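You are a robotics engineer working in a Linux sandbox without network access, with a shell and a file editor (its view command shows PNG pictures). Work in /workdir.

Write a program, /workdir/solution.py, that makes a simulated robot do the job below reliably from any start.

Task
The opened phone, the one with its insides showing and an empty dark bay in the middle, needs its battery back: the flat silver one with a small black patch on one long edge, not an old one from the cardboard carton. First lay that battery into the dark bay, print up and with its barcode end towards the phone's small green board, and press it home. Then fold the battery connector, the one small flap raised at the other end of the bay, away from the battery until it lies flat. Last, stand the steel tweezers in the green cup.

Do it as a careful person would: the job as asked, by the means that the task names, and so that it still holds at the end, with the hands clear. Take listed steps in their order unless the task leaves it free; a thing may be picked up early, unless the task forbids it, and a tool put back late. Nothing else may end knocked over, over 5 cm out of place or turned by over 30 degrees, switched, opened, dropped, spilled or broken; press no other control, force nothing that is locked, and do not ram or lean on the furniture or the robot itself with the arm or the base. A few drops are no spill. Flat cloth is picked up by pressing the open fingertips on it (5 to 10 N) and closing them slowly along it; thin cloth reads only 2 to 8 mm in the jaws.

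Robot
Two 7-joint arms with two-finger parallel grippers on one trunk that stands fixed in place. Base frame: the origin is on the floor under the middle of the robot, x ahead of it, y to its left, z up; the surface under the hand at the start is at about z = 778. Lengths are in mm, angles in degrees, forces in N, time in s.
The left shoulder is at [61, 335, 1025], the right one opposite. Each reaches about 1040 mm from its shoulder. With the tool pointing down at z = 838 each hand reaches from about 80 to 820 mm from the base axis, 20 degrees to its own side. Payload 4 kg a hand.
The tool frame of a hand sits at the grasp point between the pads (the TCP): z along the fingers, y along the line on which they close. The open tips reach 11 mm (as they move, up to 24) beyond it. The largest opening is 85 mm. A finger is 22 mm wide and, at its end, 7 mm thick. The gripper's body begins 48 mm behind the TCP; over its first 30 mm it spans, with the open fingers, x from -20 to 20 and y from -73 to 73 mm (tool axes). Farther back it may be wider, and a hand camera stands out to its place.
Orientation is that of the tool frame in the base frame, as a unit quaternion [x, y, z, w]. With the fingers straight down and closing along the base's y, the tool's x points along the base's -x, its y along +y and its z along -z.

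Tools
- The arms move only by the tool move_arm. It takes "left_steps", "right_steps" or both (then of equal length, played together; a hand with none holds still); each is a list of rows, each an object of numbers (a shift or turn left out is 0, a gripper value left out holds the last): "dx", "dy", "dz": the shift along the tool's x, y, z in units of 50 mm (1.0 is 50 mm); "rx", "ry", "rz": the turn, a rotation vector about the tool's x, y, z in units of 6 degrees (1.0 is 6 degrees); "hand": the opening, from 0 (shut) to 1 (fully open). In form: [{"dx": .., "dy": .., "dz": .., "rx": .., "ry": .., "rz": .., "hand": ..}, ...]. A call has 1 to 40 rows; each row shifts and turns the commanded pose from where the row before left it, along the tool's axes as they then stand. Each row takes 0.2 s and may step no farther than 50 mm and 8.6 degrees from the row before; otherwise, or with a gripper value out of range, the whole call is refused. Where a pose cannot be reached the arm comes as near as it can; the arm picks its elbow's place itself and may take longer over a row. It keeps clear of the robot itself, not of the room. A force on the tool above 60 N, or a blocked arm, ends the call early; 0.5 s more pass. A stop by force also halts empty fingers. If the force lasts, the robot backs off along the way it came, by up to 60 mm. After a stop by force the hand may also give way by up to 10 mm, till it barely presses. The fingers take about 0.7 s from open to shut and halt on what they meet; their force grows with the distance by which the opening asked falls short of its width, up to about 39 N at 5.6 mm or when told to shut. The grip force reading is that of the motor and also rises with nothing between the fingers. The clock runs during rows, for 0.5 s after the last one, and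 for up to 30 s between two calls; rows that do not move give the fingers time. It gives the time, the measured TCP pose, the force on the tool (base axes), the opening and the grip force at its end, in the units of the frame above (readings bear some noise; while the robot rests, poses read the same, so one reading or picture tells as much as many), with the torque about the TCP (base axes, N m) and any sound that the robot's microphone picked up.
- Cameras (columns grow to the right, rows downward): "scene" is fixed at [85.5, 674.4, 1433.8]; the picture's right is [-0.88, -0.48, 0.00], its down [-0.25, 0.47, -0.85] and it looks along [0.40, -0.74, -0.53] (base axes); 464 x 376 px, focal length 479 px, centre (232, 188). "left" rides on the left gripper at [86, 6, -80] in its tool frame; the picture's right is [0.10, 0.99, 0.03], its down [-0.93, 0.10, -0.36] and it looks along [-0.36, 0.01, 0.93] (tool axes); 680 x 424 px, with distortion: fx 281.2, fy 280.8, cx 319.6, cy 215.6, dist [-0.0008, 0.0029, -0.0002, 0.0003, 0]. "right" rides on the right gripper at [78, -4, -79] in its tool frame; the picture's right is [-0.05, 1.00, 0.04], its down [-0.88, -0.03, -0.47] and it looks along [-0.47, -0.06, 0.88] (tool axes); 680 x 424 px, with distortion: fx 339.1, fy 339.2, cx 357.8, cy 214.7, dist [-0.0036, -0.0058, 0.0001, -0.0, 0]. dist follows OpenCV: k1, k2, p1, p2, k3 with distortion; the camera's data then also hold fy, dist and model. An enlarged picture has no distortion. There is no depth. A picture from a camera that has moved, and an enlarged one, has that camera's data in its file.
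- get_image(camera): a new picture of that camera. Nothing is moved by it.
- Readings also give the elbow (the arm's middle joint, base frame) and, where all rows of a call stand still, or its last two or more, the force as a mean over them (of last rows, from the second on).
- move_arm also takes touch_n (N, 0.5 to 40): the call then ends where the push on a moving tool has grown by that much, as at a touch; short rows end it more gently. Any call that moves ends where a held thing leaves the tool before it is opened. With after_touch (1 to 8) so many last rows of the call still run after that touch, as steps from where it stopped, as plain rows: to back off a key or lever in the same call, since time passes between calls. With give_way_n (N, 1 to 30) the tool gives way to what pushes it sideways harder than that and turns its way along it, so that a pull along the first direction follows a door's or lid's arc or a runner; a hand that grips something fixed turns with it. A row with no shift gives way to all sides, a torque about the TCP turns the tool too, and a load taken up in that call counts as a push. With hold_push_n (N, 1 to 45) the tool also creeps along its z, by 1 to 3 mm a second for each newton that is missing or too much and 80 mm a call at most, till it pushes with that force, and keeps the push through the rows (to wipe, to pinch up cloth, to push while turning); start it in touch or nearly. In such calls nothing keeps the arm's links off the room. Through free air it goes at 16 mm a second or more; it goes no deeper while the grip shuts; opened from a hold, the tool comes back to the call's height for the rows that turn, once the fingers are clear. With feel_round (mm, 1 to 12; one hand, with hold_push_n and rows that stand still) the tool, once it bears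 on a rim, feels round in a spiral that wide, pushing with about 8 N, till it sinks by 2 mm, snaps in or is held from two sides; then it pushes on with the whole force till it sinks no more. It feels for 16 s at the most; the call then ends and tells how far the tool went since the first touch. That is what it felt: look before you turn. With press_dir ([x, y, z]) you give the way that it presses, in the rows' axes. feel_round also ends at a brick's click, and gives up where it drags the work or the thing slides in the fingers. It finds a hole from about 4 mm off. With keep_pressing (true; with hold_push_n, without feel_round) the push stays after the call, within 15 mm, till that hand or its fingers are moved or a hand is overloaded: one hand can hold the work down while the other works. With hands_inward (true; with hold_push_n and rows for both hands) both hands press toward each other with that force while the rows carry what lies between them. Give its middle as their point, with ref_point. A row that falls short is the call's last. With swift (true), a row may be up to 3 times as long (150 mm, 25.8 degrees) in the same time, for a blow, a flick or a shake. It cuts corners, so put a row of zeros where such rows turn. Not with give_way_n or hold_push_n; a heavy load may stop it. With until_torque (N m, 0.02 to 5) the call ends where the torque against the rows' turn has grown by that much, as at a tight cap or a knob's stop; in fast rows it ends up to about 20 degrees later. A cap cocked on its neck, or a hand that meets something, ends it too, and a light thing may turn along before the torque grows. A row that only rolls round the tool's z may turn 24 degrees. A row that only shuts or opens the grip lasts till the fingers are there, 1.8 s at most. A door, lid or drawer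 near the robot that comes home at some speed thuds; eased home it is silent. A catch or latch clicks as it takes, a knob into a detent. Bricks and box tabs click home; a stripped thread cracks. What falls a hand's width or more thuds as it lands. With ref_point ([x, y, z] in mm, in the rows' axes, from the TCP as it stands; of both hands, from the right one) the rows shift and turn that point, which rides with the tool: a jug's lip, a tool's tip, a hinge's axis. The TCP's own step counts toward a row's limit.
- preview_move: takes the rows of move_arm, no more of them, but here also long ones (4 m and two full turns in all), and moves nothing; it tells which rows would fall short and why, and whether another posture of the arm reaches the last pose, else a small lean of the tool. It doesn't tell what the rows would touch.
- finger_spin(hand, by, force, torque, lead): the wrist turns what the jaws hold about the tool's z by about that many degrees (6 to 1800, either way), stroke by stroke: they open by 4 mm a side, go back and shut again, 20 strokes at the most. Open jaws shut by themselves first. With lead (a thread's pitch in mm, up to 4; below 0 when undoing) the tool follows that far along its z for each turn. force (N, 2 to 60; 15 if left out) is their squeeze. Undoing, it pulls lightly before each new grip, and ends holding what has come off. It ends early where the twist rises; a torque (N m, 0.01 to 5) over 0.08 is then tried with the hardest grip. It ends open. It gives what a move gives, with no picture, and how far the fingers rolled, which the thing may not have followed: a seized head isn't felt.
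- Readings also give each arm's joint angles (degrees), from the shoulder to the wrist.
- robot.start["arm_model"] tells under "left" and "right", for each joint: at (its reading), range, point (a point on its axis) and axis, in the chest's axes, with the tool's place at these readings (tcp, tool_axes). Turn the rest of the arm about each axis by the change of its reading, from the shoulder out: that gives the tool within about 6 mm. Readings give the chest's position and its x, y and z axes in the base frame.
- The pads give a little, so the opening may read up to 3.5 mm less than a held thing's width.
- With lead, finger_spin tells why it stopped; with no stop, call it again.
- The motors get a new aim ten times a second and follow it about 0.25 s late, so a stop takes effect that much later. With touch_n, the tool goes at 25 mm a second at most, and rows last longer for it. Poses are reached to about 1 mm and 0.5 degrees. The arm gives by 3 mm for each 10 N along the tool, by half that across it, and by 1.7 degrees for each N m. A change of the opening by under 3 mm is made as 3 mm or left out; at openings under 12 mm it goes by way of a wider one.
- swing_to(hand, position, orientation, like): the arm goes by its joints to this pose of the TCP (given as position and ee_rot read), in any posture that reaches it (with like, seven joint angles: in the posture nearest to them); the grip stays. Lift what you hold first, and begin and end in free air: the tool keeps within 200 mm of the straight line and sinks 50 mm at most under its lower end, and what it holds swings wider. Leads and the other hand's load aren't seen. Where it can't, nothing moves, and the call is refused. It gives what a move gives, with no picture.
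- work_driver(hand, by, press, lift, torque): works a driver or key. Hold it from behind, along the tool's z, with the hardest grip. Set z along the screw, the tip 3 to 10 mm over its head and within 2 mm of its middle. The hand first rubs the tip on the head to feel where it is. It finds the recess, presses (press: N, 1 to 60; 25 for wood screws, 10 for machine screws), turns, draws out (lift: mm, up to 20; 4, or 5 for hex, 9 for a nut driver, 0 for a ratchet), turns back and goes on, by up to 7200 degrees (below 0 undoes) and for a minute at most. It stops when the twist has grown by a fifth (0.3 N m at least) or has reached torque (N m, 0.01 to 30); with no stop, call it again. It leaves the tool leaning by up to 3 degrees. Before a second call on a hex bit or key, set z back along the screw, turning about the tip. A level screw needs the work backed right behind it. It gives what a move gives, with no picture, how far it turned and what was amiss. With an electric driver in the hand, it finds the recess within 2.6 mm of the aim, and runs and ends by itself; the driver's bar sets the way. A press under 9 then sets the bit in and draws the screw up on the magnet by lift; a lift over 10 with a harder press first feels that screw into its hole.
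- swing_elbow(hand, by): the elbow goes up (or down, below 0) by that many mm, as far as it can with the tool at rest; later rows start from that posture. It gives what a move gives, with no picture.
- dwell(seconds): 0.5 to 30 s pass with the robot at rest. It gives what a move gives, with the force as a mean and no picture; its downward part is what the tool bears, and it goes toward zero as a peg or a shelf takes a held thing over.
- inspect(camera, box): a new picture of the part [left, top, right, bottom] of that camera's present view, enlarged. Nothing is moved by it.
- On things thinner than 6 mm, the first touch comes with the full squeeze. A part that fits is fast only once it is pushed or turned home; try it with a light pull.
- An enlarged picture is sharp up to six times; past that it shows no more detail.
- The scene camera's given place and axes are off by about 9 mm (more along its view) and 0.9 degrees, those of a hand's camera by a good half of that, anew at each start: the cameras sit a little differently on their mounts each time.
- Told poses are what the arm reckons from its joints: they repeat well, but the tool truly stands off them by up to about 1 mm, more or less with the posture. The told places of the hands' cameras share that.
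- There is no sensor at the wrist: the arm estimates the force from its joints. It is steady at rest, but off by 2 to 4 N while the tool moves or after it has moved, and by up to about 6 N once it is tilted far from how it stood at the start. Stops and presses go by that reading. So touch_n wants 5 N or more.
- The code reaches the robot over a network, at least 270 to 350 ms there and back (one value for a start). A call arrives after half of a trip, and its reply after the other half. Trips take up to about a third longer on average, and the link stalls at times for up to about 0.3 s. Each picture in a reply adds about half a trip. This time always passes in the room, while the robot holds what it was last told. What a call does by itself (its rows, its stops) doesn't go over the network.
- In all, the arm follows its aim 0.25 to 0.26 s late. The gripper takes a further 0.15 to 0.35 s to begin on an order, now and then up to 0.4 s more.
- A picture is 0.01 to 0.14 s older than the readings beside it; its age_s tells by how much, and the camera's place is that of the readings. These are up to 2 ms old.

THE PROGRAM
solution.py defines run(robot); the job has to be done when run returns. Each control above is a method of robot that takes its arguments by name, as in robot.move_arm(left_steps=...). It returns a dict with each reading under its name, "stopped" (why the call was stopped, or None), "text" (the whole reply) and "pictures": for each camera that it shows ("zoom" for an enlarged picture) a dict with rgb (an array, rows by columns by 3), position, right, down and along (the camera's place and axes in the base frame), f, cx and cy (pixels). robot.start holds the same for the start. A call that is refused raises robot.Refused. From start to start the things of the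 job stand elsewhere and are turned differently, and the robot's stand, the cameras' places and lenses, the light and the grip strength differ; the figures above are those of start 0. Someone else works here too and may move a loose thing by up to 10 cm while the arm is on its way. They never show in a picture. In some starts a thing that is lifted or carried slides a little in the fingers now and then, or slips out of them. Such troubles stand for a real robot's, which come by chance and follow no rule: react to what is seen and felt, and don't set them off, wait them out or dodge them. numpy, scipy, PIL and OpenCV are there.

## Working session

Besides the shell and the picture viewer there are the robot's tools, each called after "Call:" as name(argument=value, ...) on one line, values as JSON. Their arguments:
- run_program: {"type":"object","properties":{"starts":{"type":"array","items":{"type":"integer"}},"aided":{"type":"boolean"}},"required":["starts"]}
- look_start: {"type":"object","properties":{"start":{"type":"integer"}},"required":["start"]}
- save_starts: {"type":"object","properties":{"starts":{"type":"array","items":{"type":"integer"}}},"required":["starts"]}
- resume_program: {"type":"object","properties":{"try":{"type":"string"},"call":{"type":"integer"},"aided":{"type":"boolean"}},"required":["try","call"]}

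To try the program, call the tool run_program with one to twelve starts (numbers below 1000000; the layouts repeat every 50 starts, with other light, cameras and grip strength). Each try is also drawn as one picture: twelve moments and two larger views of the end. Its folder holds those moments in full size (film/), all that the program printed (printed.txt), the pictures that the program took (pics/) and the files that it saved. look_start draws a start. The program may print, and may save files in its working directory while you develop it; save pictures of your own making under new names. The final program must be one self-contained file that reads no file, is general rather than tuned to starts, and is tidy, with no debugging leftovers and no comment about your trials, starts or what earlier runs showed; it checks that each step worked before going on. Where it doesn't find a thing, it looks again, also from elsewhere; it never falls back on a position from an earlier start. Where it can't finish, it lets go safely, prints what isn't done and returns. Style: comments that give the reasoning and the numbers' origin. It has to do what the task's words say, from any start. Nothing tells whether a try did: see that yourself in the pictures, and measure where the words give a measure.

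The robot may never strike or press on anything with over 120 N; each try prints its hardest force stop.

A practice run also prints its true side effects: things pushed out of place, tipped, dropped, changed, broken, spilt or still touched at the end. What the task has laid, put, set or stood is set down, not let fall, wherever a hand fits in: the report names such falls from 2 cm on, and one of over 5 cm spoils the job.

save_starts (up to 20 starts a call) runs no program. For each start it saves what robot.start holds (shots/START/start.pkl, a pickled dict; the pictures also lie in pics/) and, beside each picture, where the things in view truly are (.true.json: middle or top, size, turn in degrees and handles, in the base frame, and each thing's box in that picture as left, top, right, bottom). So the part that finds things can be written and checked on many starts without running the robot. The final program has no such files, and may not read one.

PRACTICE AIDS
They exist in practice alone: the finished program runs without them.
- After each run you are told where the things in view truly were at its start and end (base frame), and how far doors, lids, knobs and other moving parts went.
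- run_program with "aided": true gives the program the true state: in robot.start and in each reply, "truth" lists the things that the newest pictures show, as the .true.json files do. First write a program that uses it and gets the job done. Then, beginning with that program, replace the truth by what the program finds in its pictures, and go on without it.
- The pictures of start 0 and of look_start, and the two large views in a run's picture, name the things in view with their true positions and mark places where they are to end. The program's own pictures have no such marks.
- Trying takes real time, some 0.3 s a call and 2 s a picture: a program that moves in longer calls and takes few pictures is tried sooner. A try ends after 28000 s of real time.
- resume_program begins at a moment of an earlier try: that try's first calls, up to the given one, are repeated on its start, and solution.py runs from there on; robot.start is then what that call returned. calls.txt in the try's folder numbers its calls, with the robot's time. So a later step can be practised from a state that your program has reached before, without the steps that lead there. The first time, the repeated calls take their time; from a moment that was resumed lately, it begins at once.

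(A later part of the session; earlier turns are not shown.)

View /workdir/v/a.png

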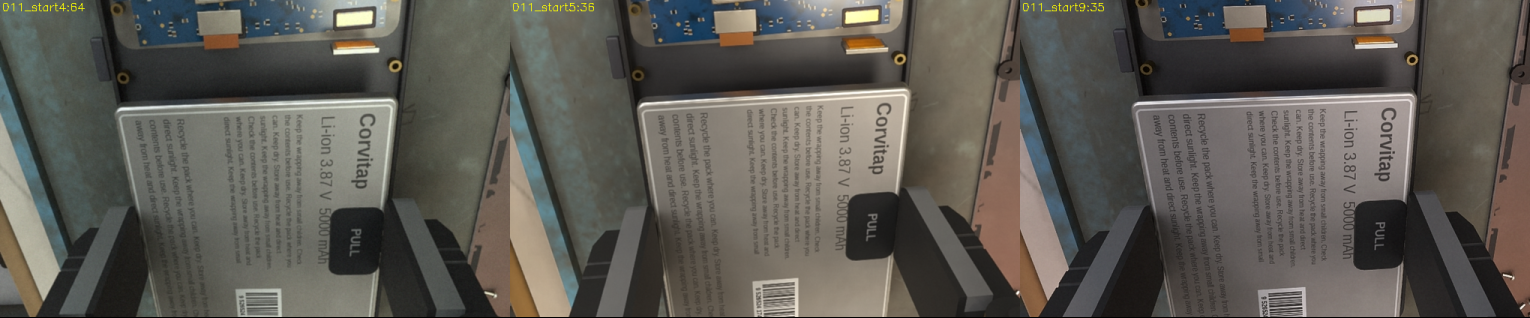

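```bash
cd /workdir && wc -l dev/*.py && cat dev/p1.py
```

```text
   46 dev/base.py
   46 dev/debug.py
   27 dev/e1.py
   61 dev/e2.py
   19 dev/e3.py
   16 dev/e4.py
   37 dev/e5.py
   21 dev/e6.py
   14 dev/mont.py
   11 dev/off.py
  385 dev/p1.py
  243 dev/p2.py
   12 dev/views.py
   30 dev/vis.py
  968 total
import cv2
import numpy as np
from scipy import ndimage
from scipy.optimize import least_squares
from scipy.spatial.transform import Rotation

UP = np.array([0.0, 0.0, 1.0])
MAX_GAP = 85.0

BOSSES = np.array([[x, y, 0.0] for y in (-32.9, 32.9) for x in np.arange(-35.0, 36.0, 14.0)])
SEAT = np.array([-1.0, 0.0, 1.8])
RIM_HEIGHT = 5.6
MAT_THICK = 3.0
BENCH_Z = 778.0
BATTERY_HALF = np.array([39.2, 30.7])
BATTERY_LINE = np.array([37.6, 29.45])
BATTERY_THICK = 4.3
BATTERY_GAP = 61.9
BARCODE = (15.7, 35.4, -7.6, 4.7)
PATCH = (-10.8, 10.8, 17.5, 30.3)

MAT_COLOUR = (105, 106, 100)
PHONE_SKETCH = [((-106, 63, -41, 41), MAT_COLOUR), ((-101, 59, -36, 36), (98, 96, 99)),
                ((41, 57, -33, 33), (90, 125, 85)), ((-98, -42, -32, 32), (80, 110, 145)),
                ((-74, -52, -14, 28), (185, 170, 150)), ((-73, -64, 0, 20), (220, 150, 110))]
BATTERY_SKETCH = [((-44, 44, -36, 36), MAT_COLOUR), ((-39, 39, -31, 31), (175, 172, 165)),
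                  (BARCODE, (200, 198, 192)), (PATCH, (55, 55, 55))]


class GiveUp(Exception):
    """The job cannot be carried on."""


def turn(vector):
    return Rotation.from_rotvec(vector, degrees=True).as_matrix()


def turn_vector(matrix):
    return Rotation.from_matrix(matrix).as_rotvec(degrees=True)


def wrap(angle, middle=0.0):
    return (angle - middle + 180.0) % 360.0 - 180.0 + middle


def bearing(vector):
    return np.degrees(np.arctan2(vector[1], vector[0]))


def length(vector):
    return np.linalg.norm(vector, axis=-1)


class Frame:
    """A place and three axes (the columns of a matrix)."""

    def __init__(self, place, axes=np.eye(3)):
        self.place = np.array(place, float)
        self.axes = axes

    @classmethod
    def level(cls, place, yaw):
        return cls(place, turn(UP * yaw))

    def __call__(self, points):
        return np.asarray(points, float) @ self.axes.T + self.place

    def __mul__(self, other):
        return Frame(self(other.place), self.axes @ other.axes)

    def inverse(self):
        return Frame(-self.place @ self.axes, self.axes.T)

    def local(self, points):
        return (np.asarray(points, float) - self.place) @ self.axes

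    def moved(self, shift):
        return Frame(self.place + shift, self.axes)

    def nudged(self, step):
        return self * Frame(step[:3], turn(step[3:]))

    @property
    def yaw(self):
        return bearing(self.axes[:, 0])

    @property
    def tilt(self):
        return np.degrees(np.arccos(min(1.0, abs(self.axes[2, 2]))))


class View:
    def __init__(self, picture, mount_error):
        self.rgb = np.ascontiguousarray(picture["rgb"], np.float32)
        axes = np.array([picture["right"], picture["down"], picture["along"]]).T
        self.told = Frame(picture["position"], Rotation.from_matrix(axes).as_matrix())
        self.camera = self.told.nudged(mount_error)
        self.focal = np.array([picture["f"], picture.get("fy", picture["f"])])
        self.centre = np.array([picture["cx"], picture["cy"]])

    def pixels(self, points, camera=None):
        seen = (camera or self.camera).local(points)
        return self.centre + self.focal * seen[..., :2] / np.maximum(seen[..., 2:], 1.0)

    def on_plane(self, pixels, plane):
        camera = plane.inverse() * self.camera
        flat = (np.asarray(pixels, float) - self.centre) / self.focal
        rays = flat @ camera.axes[:, :2].T + camera.axes[:, 2]
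        return camera.place - rays * camera.place[2] / rays[..., 2:]

    def shows(self, points):
        pixels = self.pixels(points)
        return np.all((pixels > 1) & (pixels < np.array(self.rgb.shape[1::-1]) - 2), axis=-1)

    def colours(self, points):
        pixels = self.pixels(points).astype(np.float32)
        return cv2.remap(self.rgb, pixels[..., 0], pixels[..., 1], cv2.INTER_CUBIC,
                         borderMode=cv2.BORDER_REPLICATE).clip(0, 255)


def plane_grid(box, step):
    x, y = np.meshgrid(np.arange(box[0], box[1] + step / 2, step), np.arange(box[2], box[3] + step / 2, step))
    return np.stack([x, y, np.zeros_like(x)], axis=-1)


def shades(rgb, lightness):
    r, g, b = np.moveaxis(np.log(rgb + 20.0), -1, 0)
    return np.stack([lightness * (r + g + b) / 3, 1.5 * (r - b), 2.5 * (g - (r + b) / 2)], axis=-1).astype(np.float32)


def peak_offset(before, at, after):
    return 0.5 * (before - after) / np.minimum(before - 2 * at + after, -1e-9)


def match_sketch(view, sketch, around, radius, lightness, count=4):
    step = 1.5
    cells = plane_grid(sketch[0][0], step)
    drawing = np.zeros(cells.shape, np.float32)
    for (x0, x1, y0, y1), colour in sketch:
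        drawing[(cells[..., 0] >= x0) & (cells[..., 0] < x1 + step / 2)
                & (cells[..., 1] >= y0) & (cells[..., 1] < y1 + step / 2)] = colour
    drawing = shades(cv2.GaussianBlur(drawing, (0, 0), 1.0), lightness)
    grid = plane_grid((-radius, radius, -radius, radius), step)
    found = []
    for yaw in range(0, 360, 5):
        plane = Frame.level(around, yaw)
        top = shades(cv2.GaussianBlur(view.colours(plane(grid)), (0, 0), 0.7), lightness)
        score = cv2.matchTemplate(top, drawing, cv2.TM_CCOEFF_NORMED)
        places = plane(grid[:score.shape[0], :score.shape[1]] - cells[0, 0])
        score[~view.shows(places)] = 0
        best = np.unravel_index(score.argmax(), score.shape)
        found.append((score[best], Frame.level(places[best], yaw)))
    kept = []
    for score, frame in sorted(found, key=lambda item: -item[0]):
        if all(length(frame.place - other.place) > 20 or abs(wrap(frame.yaw - other.yaw)) > 30 for _, other in kept):
            kept.append((score, frame))
    return kept[:count]


def find_bosses(view, guess, doubt):
    step = 0.2
    grid = guess(plane_grid(np.array([-1, 1, -1, 1]) * (42 + doubt), step))
    brass = view.colours(grid) @ np.float32([0.5, 0.5, -0.7])
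    radius = length(plane_grid((-2, 2, -2, 2), step))
    ring = ndimage.gaussian_filter(((radius > 0.8) & (radius < 1.5)).astype(np.float32), 1.2)
    score = cv2.matchTemplate(np.pad(brass, len(ring) // 2, mode="edge"), ring, cv2.TM_CCOEFF_NORMED)
    peaks = (score == ndimage.maximum_filter(score, 15)) & (score > 0.55) & view.shows(grid)
    i, j = np.array(np.nonzero(peaks[1:-1, 1:-1])) + 1
    rings = guess.local(grid[i, j])
    rings[:, 0] += step * peak_offset(score[i, j - 1], score[i, j], score[i, j + 1])
    rings[:, 1] += step * peak_offset(score[i - 1, j], score[i, j], score[i + 1, j])
    best, best_votes = None, 0
    for yaw in np.arange(-6, 6.1, 1.0):
        shifts = rings[:, None] - BOSSES @ turn(UP * yaw).T
        for shift in shifts[length(shifts) < doubt]:
            misses = length(shifts - shift)
            votes = np.maximum(0, 1 - (misses.min(0) / 2.5) ** 2).sum()
            if votes > best_votes:
                best, best_votes = misses, votes
    if best_votes < 4.5:
        return None
    hit = best.min(0) < 2.5
    return BOSSES[hit], view.pixels(guess(rings[best.argmin(0)[hit]]))


def fit_phone(view, guess, doubt, least):
    found = find_bosses(view, guess, doubt)
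    if found is None or len(found[0]) < least:
        return None
    bosses, pixels = found
    fit = least_squares(lambda x: (view.pixels(Frame.level(x[:3], x[3])(bosses)) - pixels).ravel(),
                        [*guess.place, guess.yaw], loss="soft_l1", f_scale=0.5)
    return Frame.level(fit.x[:3], fit.x[3]) if np.median(abs(fit.fun)) < 2.0 else None


def box_edges(box, spacing, margin):
    x0, x1, y0, y1 = box
    xs = np.linspace(x0 + margin, x1 - margin, max(2, round((x1 - x0) / spacing)))
    ys = np.linspace(y0 + margin, y1 - margin, max(2, round((y1 - y0) / spacing)))
    return np.array([[[x, y, 0], [0, side, 0]] for y, side in ((y0, -1), (y1, 1)) for x in xs]
                    + [[[x, y, 0], [side, 0, 0]] for x, side in ((x0, -1), (x1, 1)) for y in ys], float)


def battery_border(half):
    edges = box_edges((-half[0], half[0], -half[1], half[1]), 4.0, 4.0)
    return edges[(abs(edges[:, 0, 0]) > PATCH[1] + 3) | (edges[:, 0, 1] < 0)]


def trace_edges(view, frame, edges, kind, span):
    step = 0.05
    points, normals = edges[:, 0], edges[:, 1]
    offsets = np.arange(-span - 1, span + 1 + step / 2, step)
    across = points[:, None] + offsets[:, None] * normals[:, None]
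    sideways = np.cross(normals, UP)[:, None]
    profile = np.mean([view.colours(frame(across + s * sideways)).mean(-1) for s in np.linspace(-1.5, 1.5, 11)], 0)
    profile /= profile.max(1, keepdims=True) + 10
    if kind == "line":
        response = -ndimage.gaussian_filter1d(profile, 0.22 / step, order=2, truncate=6) * (0.22 / step) ** 2
    else:
        response = ndimage.gaussian_filter1d(profile, 0.3 / step, order=1) * (0.3 / step)
        response *= 1 if kind == "dark inside" else -1
    rows, best = np.arange(len(points)), np.where(abs(offsets) <= span, response, -1).argmax(1)
    seen = frame(points + offsets[best, None] * normals)
    good = (response[rows, best] > 0.015) & (abs(offsets[best]) < span - step) & view.shows(seen)
    return edges[good], view.pixels(seen[good])


def fit_battery(view, guess, slack=(3.0, 4.0)):
    patch = box_edges(PATCH, 3.0, 4.5)
    patch = (patch[patch[:, 1, 1] <= 0], "dark inside")
    label = (box_edges(BARCODE, 4.0, 2.5), "light inside")
    outline = (battery_border(BATTERY_HALF), "light inside")
    line = (battery_border(BATTERY_LINE), "line")
    weights = np.array([0, 0, 1 / slack[0], 1 / slack[1], 1 / slack[1], 0])
    step = np.zeros(6)
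    for parts, span, noise in (((outline, patch), 5.0, 0.6), ((outline, patch), 2.0, 0.3),
                               ((line, patch, label), 0.9, 0.1), ((line, patch, label), 0.6, 0.08)):
        frame = guess.nudged(step)
        traced = [trace_edges(view, frame, edges, kind, span) for edges, kind in parts]
        edges, pixels = (np.concatenate(column) for column in zip(*traced))
        if len(edges) < 20:
            return None

        def misses(x):
            off = np.sum((view.on_plane(pixels, guess.nudged(x)) - edges[:, 0]) * edges[:, 1], axis=1)
            return np.concatenate([off / noise, x * weights])

        fit = least_squares(misses, step, loss="cauchy" if span < 5 else "soft_l1")
        step = fit.x
    share = np.sum(abs(fit.fun[:-6]) * noise < 0.25) / sum(len(edges) for edges, _ in parts)
    return guess.nudged(step) if share > 0.55 else None


def tip_reach(gap):
    return np.sqrt(57.15 ** 2 - (gap / 2 - 6.5) ** 2) - 32.5


FINGERS_DOWN = np.diag([1.0, -1.0, -1.0])


def pointing_down(place, heading):
    return Frame(place, turn(UP * heading) @ FINGERS_DOWN)


class Hand:
    def __init__(self, robot, side):
        self.robot, self.side = robot, side
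        self.mid_heading = 65.0 if side == "right" else -15.0
        self.mount_error = np.zeros(6)
        self.read(robot.dwell(seconds=0.5))
        self.aim = self.pose
        self.lens = None

    def read(self, reply):
        self.pose = Frame(reply[self.side + "_position"], Rotation.from_quat(reply[self.side + "_ee_rot"]).as_matrix())
        self.force = np.array(reply[self.side + "_contact_force"])
        self.gap = reply[self.side + "_finger_gap"]
        self.stopped = reply["stopped"]
        self.squeeze = reply[self.side + "_finger_force"]
        self.heard = " ".join(line for line in reply["text"].splitlines() if line.startswith("heard"))

    def lean_and_heading(self, frame):
        along = frame.axes[:, 2]
        axis = np.cross(-UP, along)
        lean = axis / max(length(axis), 1e-9) * np.degrees(np.arctan2(length(axis), -along[2]))
        return np.append(lean, wrap(bearing(turn(-lean) @ frame.axes[:, 0]), self.mid_heading))

    def path(self, start, goal, pace, turn_pace=7.0):
        a, b = self.lean_and_heading(start), self.lean_and_heading(goal)
        if abs(wrap(b[3] - a[3])) < 20:
            b[3] = wrap(b[3], a[3])
        turning = length(b[:3] - a[:3]) + abs(b[3] - a[3])
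        count = int(max(1, np.ceil(length(goal.place - start.place) / pace), np.ceil(turning / turn_pace)))
        frames = []
        for part in np.arange(1, count + 1) / count:
            now = a + part * (b - a)
            frames.append(Frame(start.place + part * (goal.place - start.place),
                                turn(now[:3]) @ turn(UP * now[3]) @ FINGERS_DOWN))
        return frames

    def rows(self, frames):
        rows = []
        for before, after in zip([self.aim] + frames, frames):
            step = before.inverse() * after
            values = np.concatenate([step.place / 50.0, turn_vector(step.axes) / 6.0])
            rows.append(dict(zip(("dx", "dy", "dz", "rx", "ry", "rz"), map(float, values))))
        return rows

    def send(self, rows, **options):
        self.read(self.robot.move_arm(**{self.side + "_steps": rows}, **options))

    def move(self, *goals, pace=40.0, gap=None, **options):
        frames = []
        for goal in goals:
            frames += self.path(frames[-1] if frames else self.aim, goal, pace)
        frames.append(frames[-1])
        for first in range(0, len(frames), 40):
            part = frames[first:first + 40]
            rows = self.rows(part)
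            if gap is not None:
                rows[0]["hand"] = gap / MAX_GAP
            start = self.aim
            self.send(rows, **options)
            self.aim = part[-1]
            if self.stopped and "touch_n" in options and len(goals) == 1:
                way = (self.aim.place - start.place) / max(length(self.aim.place - start.place), 1e-9)
                self.aim = Frame(start.place + way * ((self.pose.place - start.place) @ way), self.aim.axes)
                return False
            if self.stopped or length(self.pose.place - self.aim.place) > 4:
                self.aim = self.pose
                return False
        return True

    def settle(self, goal, within, tries=6):
        for _ in range(tries):
            shift = goal.place - self.pose.place
            twist = turn_vector(goal.axes @ self.pose.axes.T)
            if max(abs(shift)) < within and abs(twist[2]) < within:
                break
            if not self.move(Frame(self.aim.place + 0.8 * shift, turn(0.8 * twist) @ self.aim.axes), pace=3.0):
                break

    def grip(self, gap):
        self.send([{"hand": gap / MAX_GAP}, {"dz": 0.0}])

    def touch(self, distance, force=6.0, pace=1.5):
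        return not self.move(self.aim * Frame([0, 0, distance]), pace=pace, touch_n=force)

    def look(self, points=None):
        if points is None or self.lens is None:
            self.lens = View(self.robot.get_image(camera=self.side)["pictures"][self.side], self.mount_error)
            self.mount = self.pose.inverse() * self.lens.told
            if points is None:
                return self.lens
        size = np.array(self.lens.rgb.shape[1::-1])
        pixels = self.lens.pixels(points, (self.pose * self.mount).nudged(self.mount_error)).clip(0, size)
        half = size / 2 * np.clip(max(np.ptp(pixels, axis=0) / size), 1 / 6, 1)
        middle = np.clip((pixels.min(0) + pixels.max(0)) / 2, half, size - half)
        box = [int(round(v)) for v in (*(middle - half), *(middle + half))]
        return View(self.robot.inspect(camera=self.side, box=box)["pictures"]["zoom"], self.mount_error)


def corners(half_x, half_y):
    return np.array([[x, y, 0.0] for x in (-half_x, half_x) for y in (-half_y, half_y)])


def fit_mount(sights, phone):
    def misses(x):
        frame = Frame.level(x[6:9], x[9])
        wobble = x[10:].reshape(-1, 6)
        off = [(view.pixels(frame(bosses), view.told.nudged(x[:6] + w)) - pixels).ravel() / 0.2
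               for (view, bosses, pixels), w in zip(sights, wobble)]
        return np.concatenate(off + [(wobble / np.repeat([0.25, 0.04], 3)).ravel(), x[:6] / np.repeat([3.0, 0.5], 3)])

    first = np.concatenate([np.zeros(6), phone.place, [phone.yaw], np.zeros(6 * len(sights))])
    x = least_squares(misses, least_squares(misses, first).x, loss="soft_l1").x
    if abs(x[10:].reshape(-1, 6)[:, :3]).max() > 1.5:
        return None
    return x[:6], Frame.level(x[6:9], x[9])


def green_end_ahead(view, phone):
    ahead, behind = (np.median(shades(view.colours(phone(plane_grid((x, x + 6, -28, 16), 1.0))), 0), axis=(0, 1)).sum()
                     for x in (43, -50))
    return ahead > behind
```

```bash
cd /workdir && cat dev/p2.py && cat dev/debug.py && cat dev/lg dev/views.py dev/off.py dev/mont.py; ls
```

```text
class Job:
    def __init__(self, robot):
        self.robot = robot
        self.left, self.right = Hand(robot, "left"), Hand(robot, "right")
        self.hand = self.right
        self.phone = None

    @property
    def mat_z(self):
        return self.phone.place[2] - RIM_HEIGHT

    def rise(self, height, **options):
        hand = self.hand
        if hand.aim.place[2] < BENCH_Z + height:
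            hand.move(Frame([*hand.aim.place[:2], BENCH_Z + height], hand.aim.axes), **options)

    def park(self, hand):
        side = 1 if hand is self.left else -1
        hand.move(Frame([*hand.aim.place[:2], max(hand.aim.place[2], 1080)], hand.aim.axes),
                  pointing_down([380, 450 * side, 1150], 180 + 30 * side))

    def surveys(self):
        for x, y, heading in ((440, 30, 180), (430, 30, 90), (520, -80, 180), (420, 130, 180), (400, -60, 0)):
            self.rise(150)
            self.hand.move(pointing_down([x, y, BENCH_Z + 250], heading))
            yield self.hand.look(), np.array([x, y, 0.0])

    def search_phone(self):
        rim = BENCH_Z + MAT_THICK + RIM_HEIGHT if self.phone is None else self.phone.place[2]
        for view, below in self.surveys():
            for _, guess in match_sketch(view, PHONE_SKETCH, below + UP * rim, 280, lightness=0.0):
                close = self.hand.look(guess(corners(68, 58)))
                phone = fit_phone(close, guess, doubt=25, least=11)
                if phone is not None:
                    self.phone = phone if green_end_ahead(close, phone) else Frame.level(phone.place, phone.yaw + 180)
                    return
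        raise GiveUp("the opened phone was not found")

    def calibrate(self):
        hand = self.hand
        for _ in range(3):
            self.search_phone()
            sights = []
            inward = -np.sign(self.phone.place[1])
            for aside, height, heading in ((70, 150, 180), (0, 80, 180), (0, 80, 0), (80, 80, 90), (0, 50, 90)):
                hand.move(pointing_down(self.phone.place + [0, aside * inward, height], heading * np.sign(hand.mid_heading)))
                view = hand.look(self.phone(corners(50, 48)))
                found = find_bosses(view, self.phone, doubt=16)
                if found is not None and len(found[0]) >= 11:
                    sights.append((view, *found))
            fit = fit_mount(sights, self.phone) if len(sights) >= 4 and sights[-1][0] is view else None
            if fit is None:
                continue
            hand.mount_error, self.phone = fit
            hand.move(pointing_down(self.phone([0, 0, tip_reach(BATTERY_GAP) + 14]), self.phone.yaw + 180), gap=BATTERY_GAP)
            if not hand.touch(32) or not self.see_phone():
                continue
            error = hand.pose.place[2] - tip_reach(hand.gap) - self.phone.place[2]
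            hand.mount_error[:3] -= error * hand.mount.axes[2]
            self.phone = self.phone.moved(UP * error)
            hand.move(hand.aim.moved(UP * 40))
            return
        raise GiveUp("the hand's camera could not be calibrated on the phone")

    def see_phone(self, view=None):
        phone = fit_phone(view or self.hand.look(self.phone(corners(46, 40))), self.phone, doubt=6.5, least=6)
        if phone is not None:
            self.phone = phone
        return phone is not None

    def locate_battery(self):
        hand = self.hand
        for view, below in self.surveys():
            for _, guess in match_sketch(view, BATTERY_SKETCH, below + UP * (self.mat_z + BATTERY_THICK + 2), 260, lightness=1.0):
                battery = fit_battery(hand.look(guess(corners(52, 44))), guess)
                if battery is not None:
                    return battery
        raise GiveUp("the new battery was not found")

    def see_battery(self, guess):
        return fit_battery(self.hand.look(guess(corners(46, 39))), guess)

    def holds_battery(self):
        return abs(self.hand.gap - BATTERY_GAP) < 2.0 and self.hand.squeeze > 6

    def pick_battery(self, battery):
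        hand = self.hand
        opening = 68.0
        for height in (45, 9):
            hand.move(battery * pointing_down([0, 0, tip_reach(opening) + height], 180), gap=opening)
            battery = self.see_battery(battery)
            if battery is None:
                return None
        hand.move(battery * pointing_down([0, 0, tip_reach(opening) + 2], 180), pace=5)
        hand.touch(14)
        depth = tip_reach(hand.gap) - battery.local(hand.pose.place)[2]
        if depth < 2.5:
            return None
        hand.move(hand.aim * Frame([0, 0, -0.6 - max(0.0, depth - BATTERY_THICK - 0.5)]), pace=3)
        hand.grip(BATTERY_GAP - 2.8)
        if not self.holds_battery():
            return None
        held = hand.pose.inverse() * battery
        held.place[1] = 0.0
        lift = max(self.mat_z + BATTERY_THICK + 18 - battery.place[2], 8.0)
        hand.move(hand.aim.moved(UP * lift), pace=6)
        return held if self.holds_battery() else None

    def lay_battery(self, held):
        hand = self.hand

        def over_bay(ahead, clear):
            tool = self.phone * Frame([SEAT[0] + ahead, 0, BATTERY_THICK + clear]) * held.inverse()
            lowest = tool(corners(9, 38) + UP * tip_reach(BATTERY_GAP))[:, 2].min() - self.phone.place[2]
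            return tool.moved(UP * max(0.0, clear - lowest))

        goal = over_bay(6, 12)
        hand.move(Frame(hand.aim.place, goal.axes), goal, pace=15)
        for attempt in range(7):
            if not self.holds_battery():
                return
            view = hand.look(self.phone(corners(50, 40)))
            if not self.see_phone(view):
                raise GiveUp("phone moved")
            battery = fit_battery(view, hand.pose * held)
            if battery is None:
                raise GiveUp("battery not seen in hand")
            held = hand.pose.inverse() * battery
            miss = self.phone.local(battery(corners(*BATTERY_HALF))) - corners(*BATTERY_HALF) - SEAT
            if attempt and abs(miss[:, :2]).max() < 0.25 + 0.05 * attempt:
                break
            if not attempt:
                hand.move(over_bay(4, 10), over_bay(4, 1.8), over_bay(0, 1.2), pace=4)
            hand.settle(over_bay(0, 0.8), within=0.21)
        hand.grip(68.0)

    def seat_offset(self):
        hand = self.hand
        hand.move(hand.aim.moved(UP * 30), pace=15)
        hand.grip(MAX_GAP)
        view = hand.look(self.phone(corners(50, 42)))
        self.see_phone(view)
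        battery = fit_battery(view, self.phone * Frame(SEAT))
        return None if battery is None else Frame(-SEAT) * self.phone.inverse() * battery

    def press(self, forces, sound, least=0):
        heard = False
        for force in forces:
            self.hand.touch(8 + force, force)
            heard = heard or sound in self.hand.heard
            if heard and force >= least:
                break
        return heard

    def seat_battery(self):
        hand = self.hand
        for _ in range(6):
            held = self.pick_battery(self.locate_battery())
            if held is None:
                hand.grip(72.0)
                continue
            self.lay_battery(held)
            offset = self.seat_offset()
            P('offset', offset)
            if offset is None or abs(offset(corners(*BATTERY_HALF)) - corners(*BATTERY_HALF)).max() > 1.2:
                raise GiveUp("not in the bay")
            hand.move(self.phone * pointing_down(SEAT + UP * (tip_reach(0) + 5), 270), gap=0.0, pace=5)
            self.press((8, 16, 24, 32, 40), "snap", least=16)
            P('top', hand.pose.place[2] - tip_reach(0) - self.phone.place[2])
            P('offset', self.seat_offset())
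            return

    def fold_connector(self):
        hand = self.hand
        tips = tip_reach(0) + 3.8
        hand.look(self.phone(corners(15, 15) + [-44, 22, 4]))
        start, end = (self.phone * pointing_down([x, 22, tips], 270) for x in (-27, -50))
        hand.move(start.moved(UP * 12), gap=0.0, pace=8)
        hand.move(start, pace=4)
        hand.settle(start, 0.6)
        hand.move(hand.aim.moved(end.place - start.place), pace=2)
        hand.settle(end, 0.6)
        self.press((6, 10, 14, 18), "click")
        P('top', hand.pose.place[2] - tip_reach(0) - self.phone.place[2])
        P('offset', self.seat_offset())
        hand.look(self.phone(corners(15, 15) + [-44, 22, 4]))

    def stand_tweezers(self):
        hand = self.hand
        next(self.surveys())
        T = TRUTH['steel tweezers']
        tw = Frame.level([*T['centre'][:2], self.mat_z], T['yaw'] - 2.5) * Frame([-65.5, -3, 0])
        hand.look(tw(corners(85, 40) + [65, 0, 0]))
        hand.move(Frame([600, -70, 1050], turn([0, -20, 0]) @ pointing_down([0, 0, 0], 180).axes))
        hand.look()
        cup = np.array([*TRUTH['green cup']['centre'][:2], self.mat_z - MAT_THICK])
        hand.look(np.concatenate([cup + corners(45, 45), cup + corners(45, 45) + UP * 70]))
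        for height in (90, 40):
            hand.move(tw * pointing_down([25 + height / 2, 0, height + 12], 180))
            hand.look(tw(corners(80, 25) + [65, 0, 5]))
        hand.move(tw * pointing_down([25, 0, tip_reach(24) + 15], 180), gap=24, pace=10)
        hand.look()
        hand.touch(25, pace=2.5);P('mat', hand.pose.place[2] - tip_reach(hand.gap) - self.mat_z)
        hand.move(hand.aim.moved(UP * 1.0))
        hand.grip(0.0)
        hand.move(hand.aim.moved(UP * 45), pace=12)
        hand.look()
        azimuth = bearing(cup - [61, -335, 0])
        level = pointing_down([0, 0, 0], azimuth).axes
        axes = turn(-72 * turn(UP * azimuth)[:, 1]) @ level
        tips = np.array([-106, 0, 22.0])
        out = turn(UP * azimuth)[:, 0]

        def tips_at(ahead, height):
            return Frame(cup + out * ahead + UP * height - axes @ tips, axes)

        hand.move(Frame([560, 0, 950], hand.aim.axes), Frame([560, 0, 950], level), pace=25)
        hand.move(tips_at(-140, 110), pace=20)
        hand.look()
        cup = np.array([*TRUTH['green cup']['centre'][:2], self.mat_z - MAT_THICK])
        hand.move(tips_at(2, 90), pace=20)
        hand.look()
        hand.move(tips_at(-8, 14), pace=8)
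        hand.move(tips_at(-8, -6), pace=1.5, touch_n=5);P('tips', hand.pose(tips) - cup)
        hand.grip(30.0)
        hand.move(hand.aim * Frame([15, 0, -70]), pace=15)
        hand.move(tips_at(-140, 110), gap=MAX_GAP)
        hand.look(np.concatenate([cup + corners(65, 65), cup + corners(65, 65) + UP * 130]))
        P(TRUTH['steel tweezers']);P(TRUTH['green cup'])


def run(robot):
    job = Job(robot)
    try:
        job.park(job.left)
        job.calibrate()
        job.seat_battery()
        job.fold_connector()
        job.stand_tweezers()
    except GiveUp as reason:
        print("Not done:", reason)


# ---------------------------------------------------------------- development only
import pickle as _pk, time as _time, functools as _ft
np.set_printoptions(precision=2, suppress=True, linewidth=200)
_LOG = open('log.txt', 'w')
def P(*a):
    print(' '.join(' '.join(str(x) if not isinstance(x, (float, np.floating)) else '%.2f' % x for x in a).split()).replace('[ ', '[').replace(' ]', ']'), file=_LOG, flush=True)
Frame.__repr__ = lambda s: '<%.2f %.2f %.2f y%.2f t%.2f>' % (*s.place, s.yaw, s.tilt)
TRUTH = {}
class Spy:
    def __init__(s, r):
        s._r = r; s.n = 0; s.start = r.start; s.Refused = r.Refused
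        for t in r.start.get('truth', []): TRUTH[t['name']] = t
    def __getattr__(s, name):
        f = getattr(s._r, name)
        def call(**k):
            r = f(**k); s.n += 1; s.last = r
            for t in r.get('truth', []): TRUTH[t['name']] = t
            if name in ('move_arm', 'swing_to', 'swing_elbow'):
                h = 'left' if 'left_steps' in k or k.get('hand') == 'left' else 'right'
                extra = [l[:130] for l in r['text'].split('\n') if not l.startswith(('left_', 'right_', 'time', 'chest', 'right joints', 'left joints'))]
                extra = [l.replace('the force on the tool changed by as much as was asked; the commanded pose now lies on the row', 'TOUCH') for l in extra]
                P('  #%d' % s.n, h[0], 't%.0f' % r['time'], r[h + '_position'], 'F', r[h + '_contact_force'], 'g', r[h + '_finger_gap'], r[h + '_finger_force'], 'j', np.round(r[h + '_joint angles']).astype(int), *extra)
            return r
        return call
_look = Hand.look
def _saved_look(self, *a, **k):
    v = _look(self, *a, **k); v.n = self.robot.n
    pic = list(self.robot.last['pictures'].values())[0]
    _pk.dump(dict(pic=pic, err=self.mount_error.copy(), pose=(self.pose.place, self.pose.axes), gap=self.gap, truth=self.robot.last.get('truth')), open('view%03d.pkl' % v.n, 'wb'))
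    return v
Hand.look = _saved_look
View.__repr__ = lambda s: 'view%d' % getattr(s, 'n', -1)
def _traced(f):
    @_ft.wraps(f)
    def g(*a, **k):
        t = _time.process_time(); r = f(*a, **k)
        P(f.__name__, *[x for x in a if isinstance(x, (View, Frame))], '->', r, '(%.1fs)' % (_time.process_time() - t))
        return r
    return g
for _n in ('match_sketch', 'fit_phone', 'fit_battery', 'fit_mount', 'find_tweezers', 'fit_tweezers', 'find_cup', 'fit_cup', 'flap_angle'):
    if _n in globals(): globals()[_n] = _traced(globals()[_n])
_run = run
def run(robot):
    _run(Spy(robot))
#!/bin/bash
sed 's/ j \[[^]]*\]//; s/ ([0-9.]*s)$//; s/np.float[0-9]*(\([-0-9.]\{1,4\}\)[0-9]*)/\1/g' /workdir/runs/$1/log.txt | cut -c1-${2:-210}
import sys,pickle,cv2
sys.path.insert(0,'/workdir/dev')
from mont import mont
# views.py cols run:n,n,n run:n ...
ims=[]
for a in sys.argv[2:]:
    r,ns=a.split(':')
    for n in ns.split(','):
        im=pickle.load(open(f'/workdir/runs/{r}/view{int(n):03d}.pkl','rb'))['pic']['rgb'][...,::-1].copy()
        cv2.putText(im,f'{r}:{n}',(2,14),0,.5,(0,255,255));ims.append(im)
c=int(sys.argv[1])
mont(ims,'/workdir/v/a.png',c,(680,424) if c<3 else (510,318) if c==3 else (400,250))
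import sys,pickle,json,glob,time
sys.path.insert(0,'/workdir/dev')
import numpy as np,cv2
np.set_printoptions(precision=2,suppress=True,linewidth=180)
def load(M,run,n):
    d=pickle.load(open(f'/workdir/runs/{run}/view{n:03d}.pkl','rb'));v=M.View(d['pic'],d['err']);v.d=d
    v.T={t['name']:t for t in d['truth'] or []};return v
def shot(M,s,c):
    d=pickle.load(open(f'/workdir/shots/{s}/start.pkl','rb'));v=M.View(d['pictures'][c],np.zeros(6))
    v.T={t['name']:t for t in json.load(open(f'/workdir/shots/{s}/pics/000_{c}.true.json'))['things']};return v
def bgr(im): return np.ascontiguousarray(im.clip(0,255).astype(np.uint8)[...,::-1])
import sys,cv2,numpy as np
def mont(files,out,cols=2,size=(680,424)):
    ims=[]
    for f in files:
        im=cv2.imread(f) if isinstance(f,str) else f
        s=min(size[0]/im.shape[1],size[1]/im.shape[0])
        im=cv2.resize(im,None,fx=s,fy=s,interpolation=cv2.INTER_AREA)
        c=np.zeros((size[1],size[0],3),np.uint8);c[:im.shape[0],:im.shape[1]]=im[:size[1],:size[0]]
        if isinstance(f,str): cv2.putText(c,f[-36:],(2,12),0,.4,(0,255,255),1)
        ims.append(c)
    while len(ims)%cols: ims.append(np.zeros_like(ims[0]))
    cv2.imwrite(out,np.vstack([np.hstack(ims[i:i+cols]) for i in range(0,len(ims),cols)]))
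if __name__=='__main__':
    mont(sys.argv[3:],sys.argv[1],int(sys.argv[2]))
dev
pics
runs
shots
solution.py
start0
v
```

View /workdir/start0/pics/000_right.png

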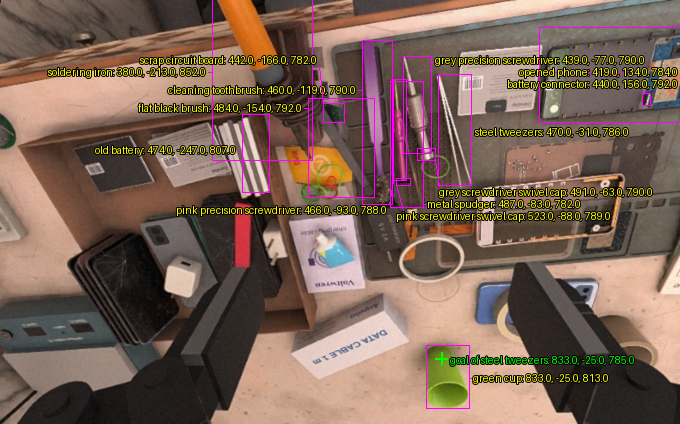

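```bash
cd /workdir && ls runs runs/011* && dev/lg $(ls runs | grep 011 | head -1) 200 | tail -40
```

```text
runs:
002_start3
003_start0
004_start0
005_start0
005_start4
005_start8
006_start16
006_start4
007_start0
008_start16
009_start16
010_start16
011_start4
011_start5
011_start9

runs/011_start4:
calls.txt
film
film.png
log.txt
pics
printed.txt
solution.py
view005.pkl
view006.pkl
view008.pkl
view010.pkl
view012.pkl
view014.pkl
view016.pkl
view019.pkl
view020.pkl
view022.pkl
view024.pkl
view026.pkl
view028.pkl
view030.pkl
view033.pkl
view034.pkl
view036.pkl
view038.pkl
view040.pkl
view042.pkl
view044.pkl
view047.pkl
view051.pkl
view052.pkl
view055.pkl
view057.pkl
view064.pkl

runs/011_start5:
calls.txt
film
film.png
log.txt
pics
printed.txt
solution.py
view005.pkl
view006.pkl
view008.pkl
view010.pkl
view012.pkl
view014.pkl
view016.pkl
view019.pkl
view023.pkl
view024.pkl
view027.pkl
view029.pkl
view036.pkl

runs/011_start9:
calls.txt
film
film.png
log.txt
pics
printed.txt
solution.py
view005.pkl
view006.pkl
view008.pkl
view010.pkl
view012.pkl
view014.pkl
view016.pkl
view019.pkl
view023.pkl
view024.pkl
view026.pkl
view028.pkl
view035.pkl
#15 r t28 [410.8, 41.6, 832.1] F [-0.5, -0.8, 0.2] g 85.20 0.00
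#17 r t30 [411.0, 41.2, 928.4] F [-0.3, 1.1, -0.9] g 85.20 0.10
#18 r t34 [440.7, 29.5, 1028.0] F [-1.6, 0.8, 0.5] g 85.20 0.00
match_sketch view19 -> [(0.49, <412.50 42.00 782.16 y-90.00 t0.00>), (0.46, <510.94 -6.61 782.16 y-15.00 t0.00>), (0.45, <748.49 -1.60 782.16 y40.00 t0.00>), (0.45, <617.67 290.36 782.16 y105.00 t0.00
fit_phone view20 <412.50 42.00 782.16 y-90.00 t0.00> -> <411.23 41.83 782.19 y-93.18 t0.00>
#21 r t38 [411.6, -28.9, 932.4] F [0.1, 0.0, 0.4] g 85.20 0.20
#23 r t41 [411.1, 41.9, 861.7] F [-1.7, -0.7, -0.4] g 85.20 0.10
#25 r t48 [411.3, 41.0, 862.3] F [-1.4, 0.5, 0.1] g 85.20 0.00
#27 r t52 [411.3, -39.0, 862.4] F [-0.2, -0.5, 0.2] g 85.20 0.00
#29 r t54 [410.9, 41.3, 832.0] F [0.7, 0.6, 0.2] g 85.20 0.00
#31 r t56 [411.2, 41.4, 928.4] F [-0.5, -0.8, 0.6] g 85.20 0.00
#32 r t60 [440.1, 29.1, 1028.5] F [-0.9, 0.2, 0.0] g 85.20 0.00
match_sketch view33 -> [(0.49, <412.50 42.00 782.19 y-90.00 t0.00>), (0.46, <510.91 0.23 782.19 y-10.00 t0.00>), (0.45, <748.49 -1.60 782.19 y40.00 t0.00>), (0.45, <618.06 288.91 782.19 y105.00 t0.00>
fit_phone view34 <412.50 42.00 782.19 y-90.00 t0.00> -> <411.30 41.80 782.28 y-93.16 t0.00>
#35 r t64 [411.0, -28.8, 932.6] F [-0.1, -0.1, 0.8] g 85.20 0.10
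#37 r t66 [410.8, 41.0, 862.4] F [-0.5, 0.7, 0.9] g 85.20 0.10
#39 r t73 [411.6, 40.9, 863.0] F [-0.5, 1.0, 0.0] g 85.20 0.20
#41 r t78 [411.5, -39.7, 863.0] F [-0.5, 0.7, 0.2] g 85.20 0.00
#43 r t80 [410.7, 40.6, 832.6] F [-1.1, 0.5, 1.4] g 85.20 0.10
fit_mount <411.30 41.80 782.28 y-93.16 t0.00> -> (array([-0.07, 3.92, 1.5 , -0.82, -0.21, -0.07]), <419.25 39.48 784.32 y-93.15 t0.00>)
#45 r t82 [419.3, 38.1, 818.0] F [-2.0, -0.1, 0.4] g 62.40 0.00
#46 r t86 [419.6, 38.9, 800.0] F [-1.1, -0.2, 1.5] g 62.40 0.10 stopped in row 15 (right hand): TOUCH's li
fit_phone view47 <419.25 39.48 784.32 y-93.15 t0.00> -> <419.24 39.60 784.19 y-93.14 t0.00>
#48 r t87 [418.8, 38.4, 840.2] F [0.3, 1.5, 0.3] g 62.40 0.10
#49 r t89 [419.1, 38.5, 928.3] F [-0.6, -0.2, -1.1] g 62.40 0.10
#50 r t93 [440.2, 28.9, 1027.1] F [-1.3, -0.5, -2.0] g 62.40 0.00
match_sketch view51 -> [(0.88, <404.50 -64.50 781.66 y90.00 t0.00>), (0.55, <417.69 -64.41 781.66 y-95.00 t0.00>), (0.45, <612.40 187.94 781.66 y-115.00 t0.00>), (0.45, <400.95 -76.33 781.66 y55.00 t0
fit_battery view52 <404.50 -64.50 781.66 y90.00 t0.00> -> <405.65 -65.00 780.23 y86.79 t0.15>
#53 r t104 [404.6, -65.8, 843.1] F [0.1, -0.2, 1.2] g 67.90 0.10
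#54 r t105 [404.8, -65.7, 843.4] F [-0.2, 0.2, 1.4] g 68.40 0.00
fit_battery view55 <405.65 -65.00 780.23 y86.79 t0.15> -> <405.33 -66.49 780.11 y86.80 t0.29>
#56 r t107 [404.4, -68.1, 807.0] F [-1.5, 0.8, 1.1] g 67.90 0.00
fit_battery view57 <405.33 -66.49 780.11 y86.80 t0.29> -> <405.40 -66.67 779.95 y86.76 t0.31>
#58 r t109 [404.9, -67.7, 800.1] F [-0.6, -0.5, 1.8] g 67.90 0.00
#59 r t112 [404.5, -68.3, 792.6] F [-1.6, 0.0, 1.8] g 68.40 0.30 stopped in row 9 (right hand): TOUCH's lin
#60 r t113 [404.5, -68.3, 792.6] F [-1.9, -0.4, 1.7] g 68.40 0.10
#61 r t115 [405.3, -67.7, 794.4] F [-1.0, -0.2, 3.6] g 61.90 11.50
#62 r t117 [404.5, -67.6, 810.2] F [0.9, -0.6, -0.9] g 61.90 18.60
#63 r t125 [418.4, 35.0, 811.4] F [-0.1, 0.2, -0.6] g 61.90 18.20
fit_phone view64 <419.24 39.60 780.96 y-93.14 t0.00> -> None
```

```bash
cd /workdir && ls runs/009_start16 runs/010_start16 | tr '\n' ' '; python3 dev/views.py 2 011_start4:47,57,64 011_start9:35
```

```text
runs/009_start16: calls.txt film film.png log.txt pics printed.txt solution.py view002.pkl view006.pkl view009.pkl view011.pkl view013.pkl view015.pkl view018.pkl view021.pkl view030.pkl  runs/010_start16: calls.txt film film.png log.txt pics printed.txt solution.py view002.pkl view005.pkl view006.pkl view020.pkl view022.pkl view024.pkl view026.pkl view028.pkl view030.pkl view032.pkl view034.pkl view036.pkl view038.pkl view040.pkl view043.pkl 
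```

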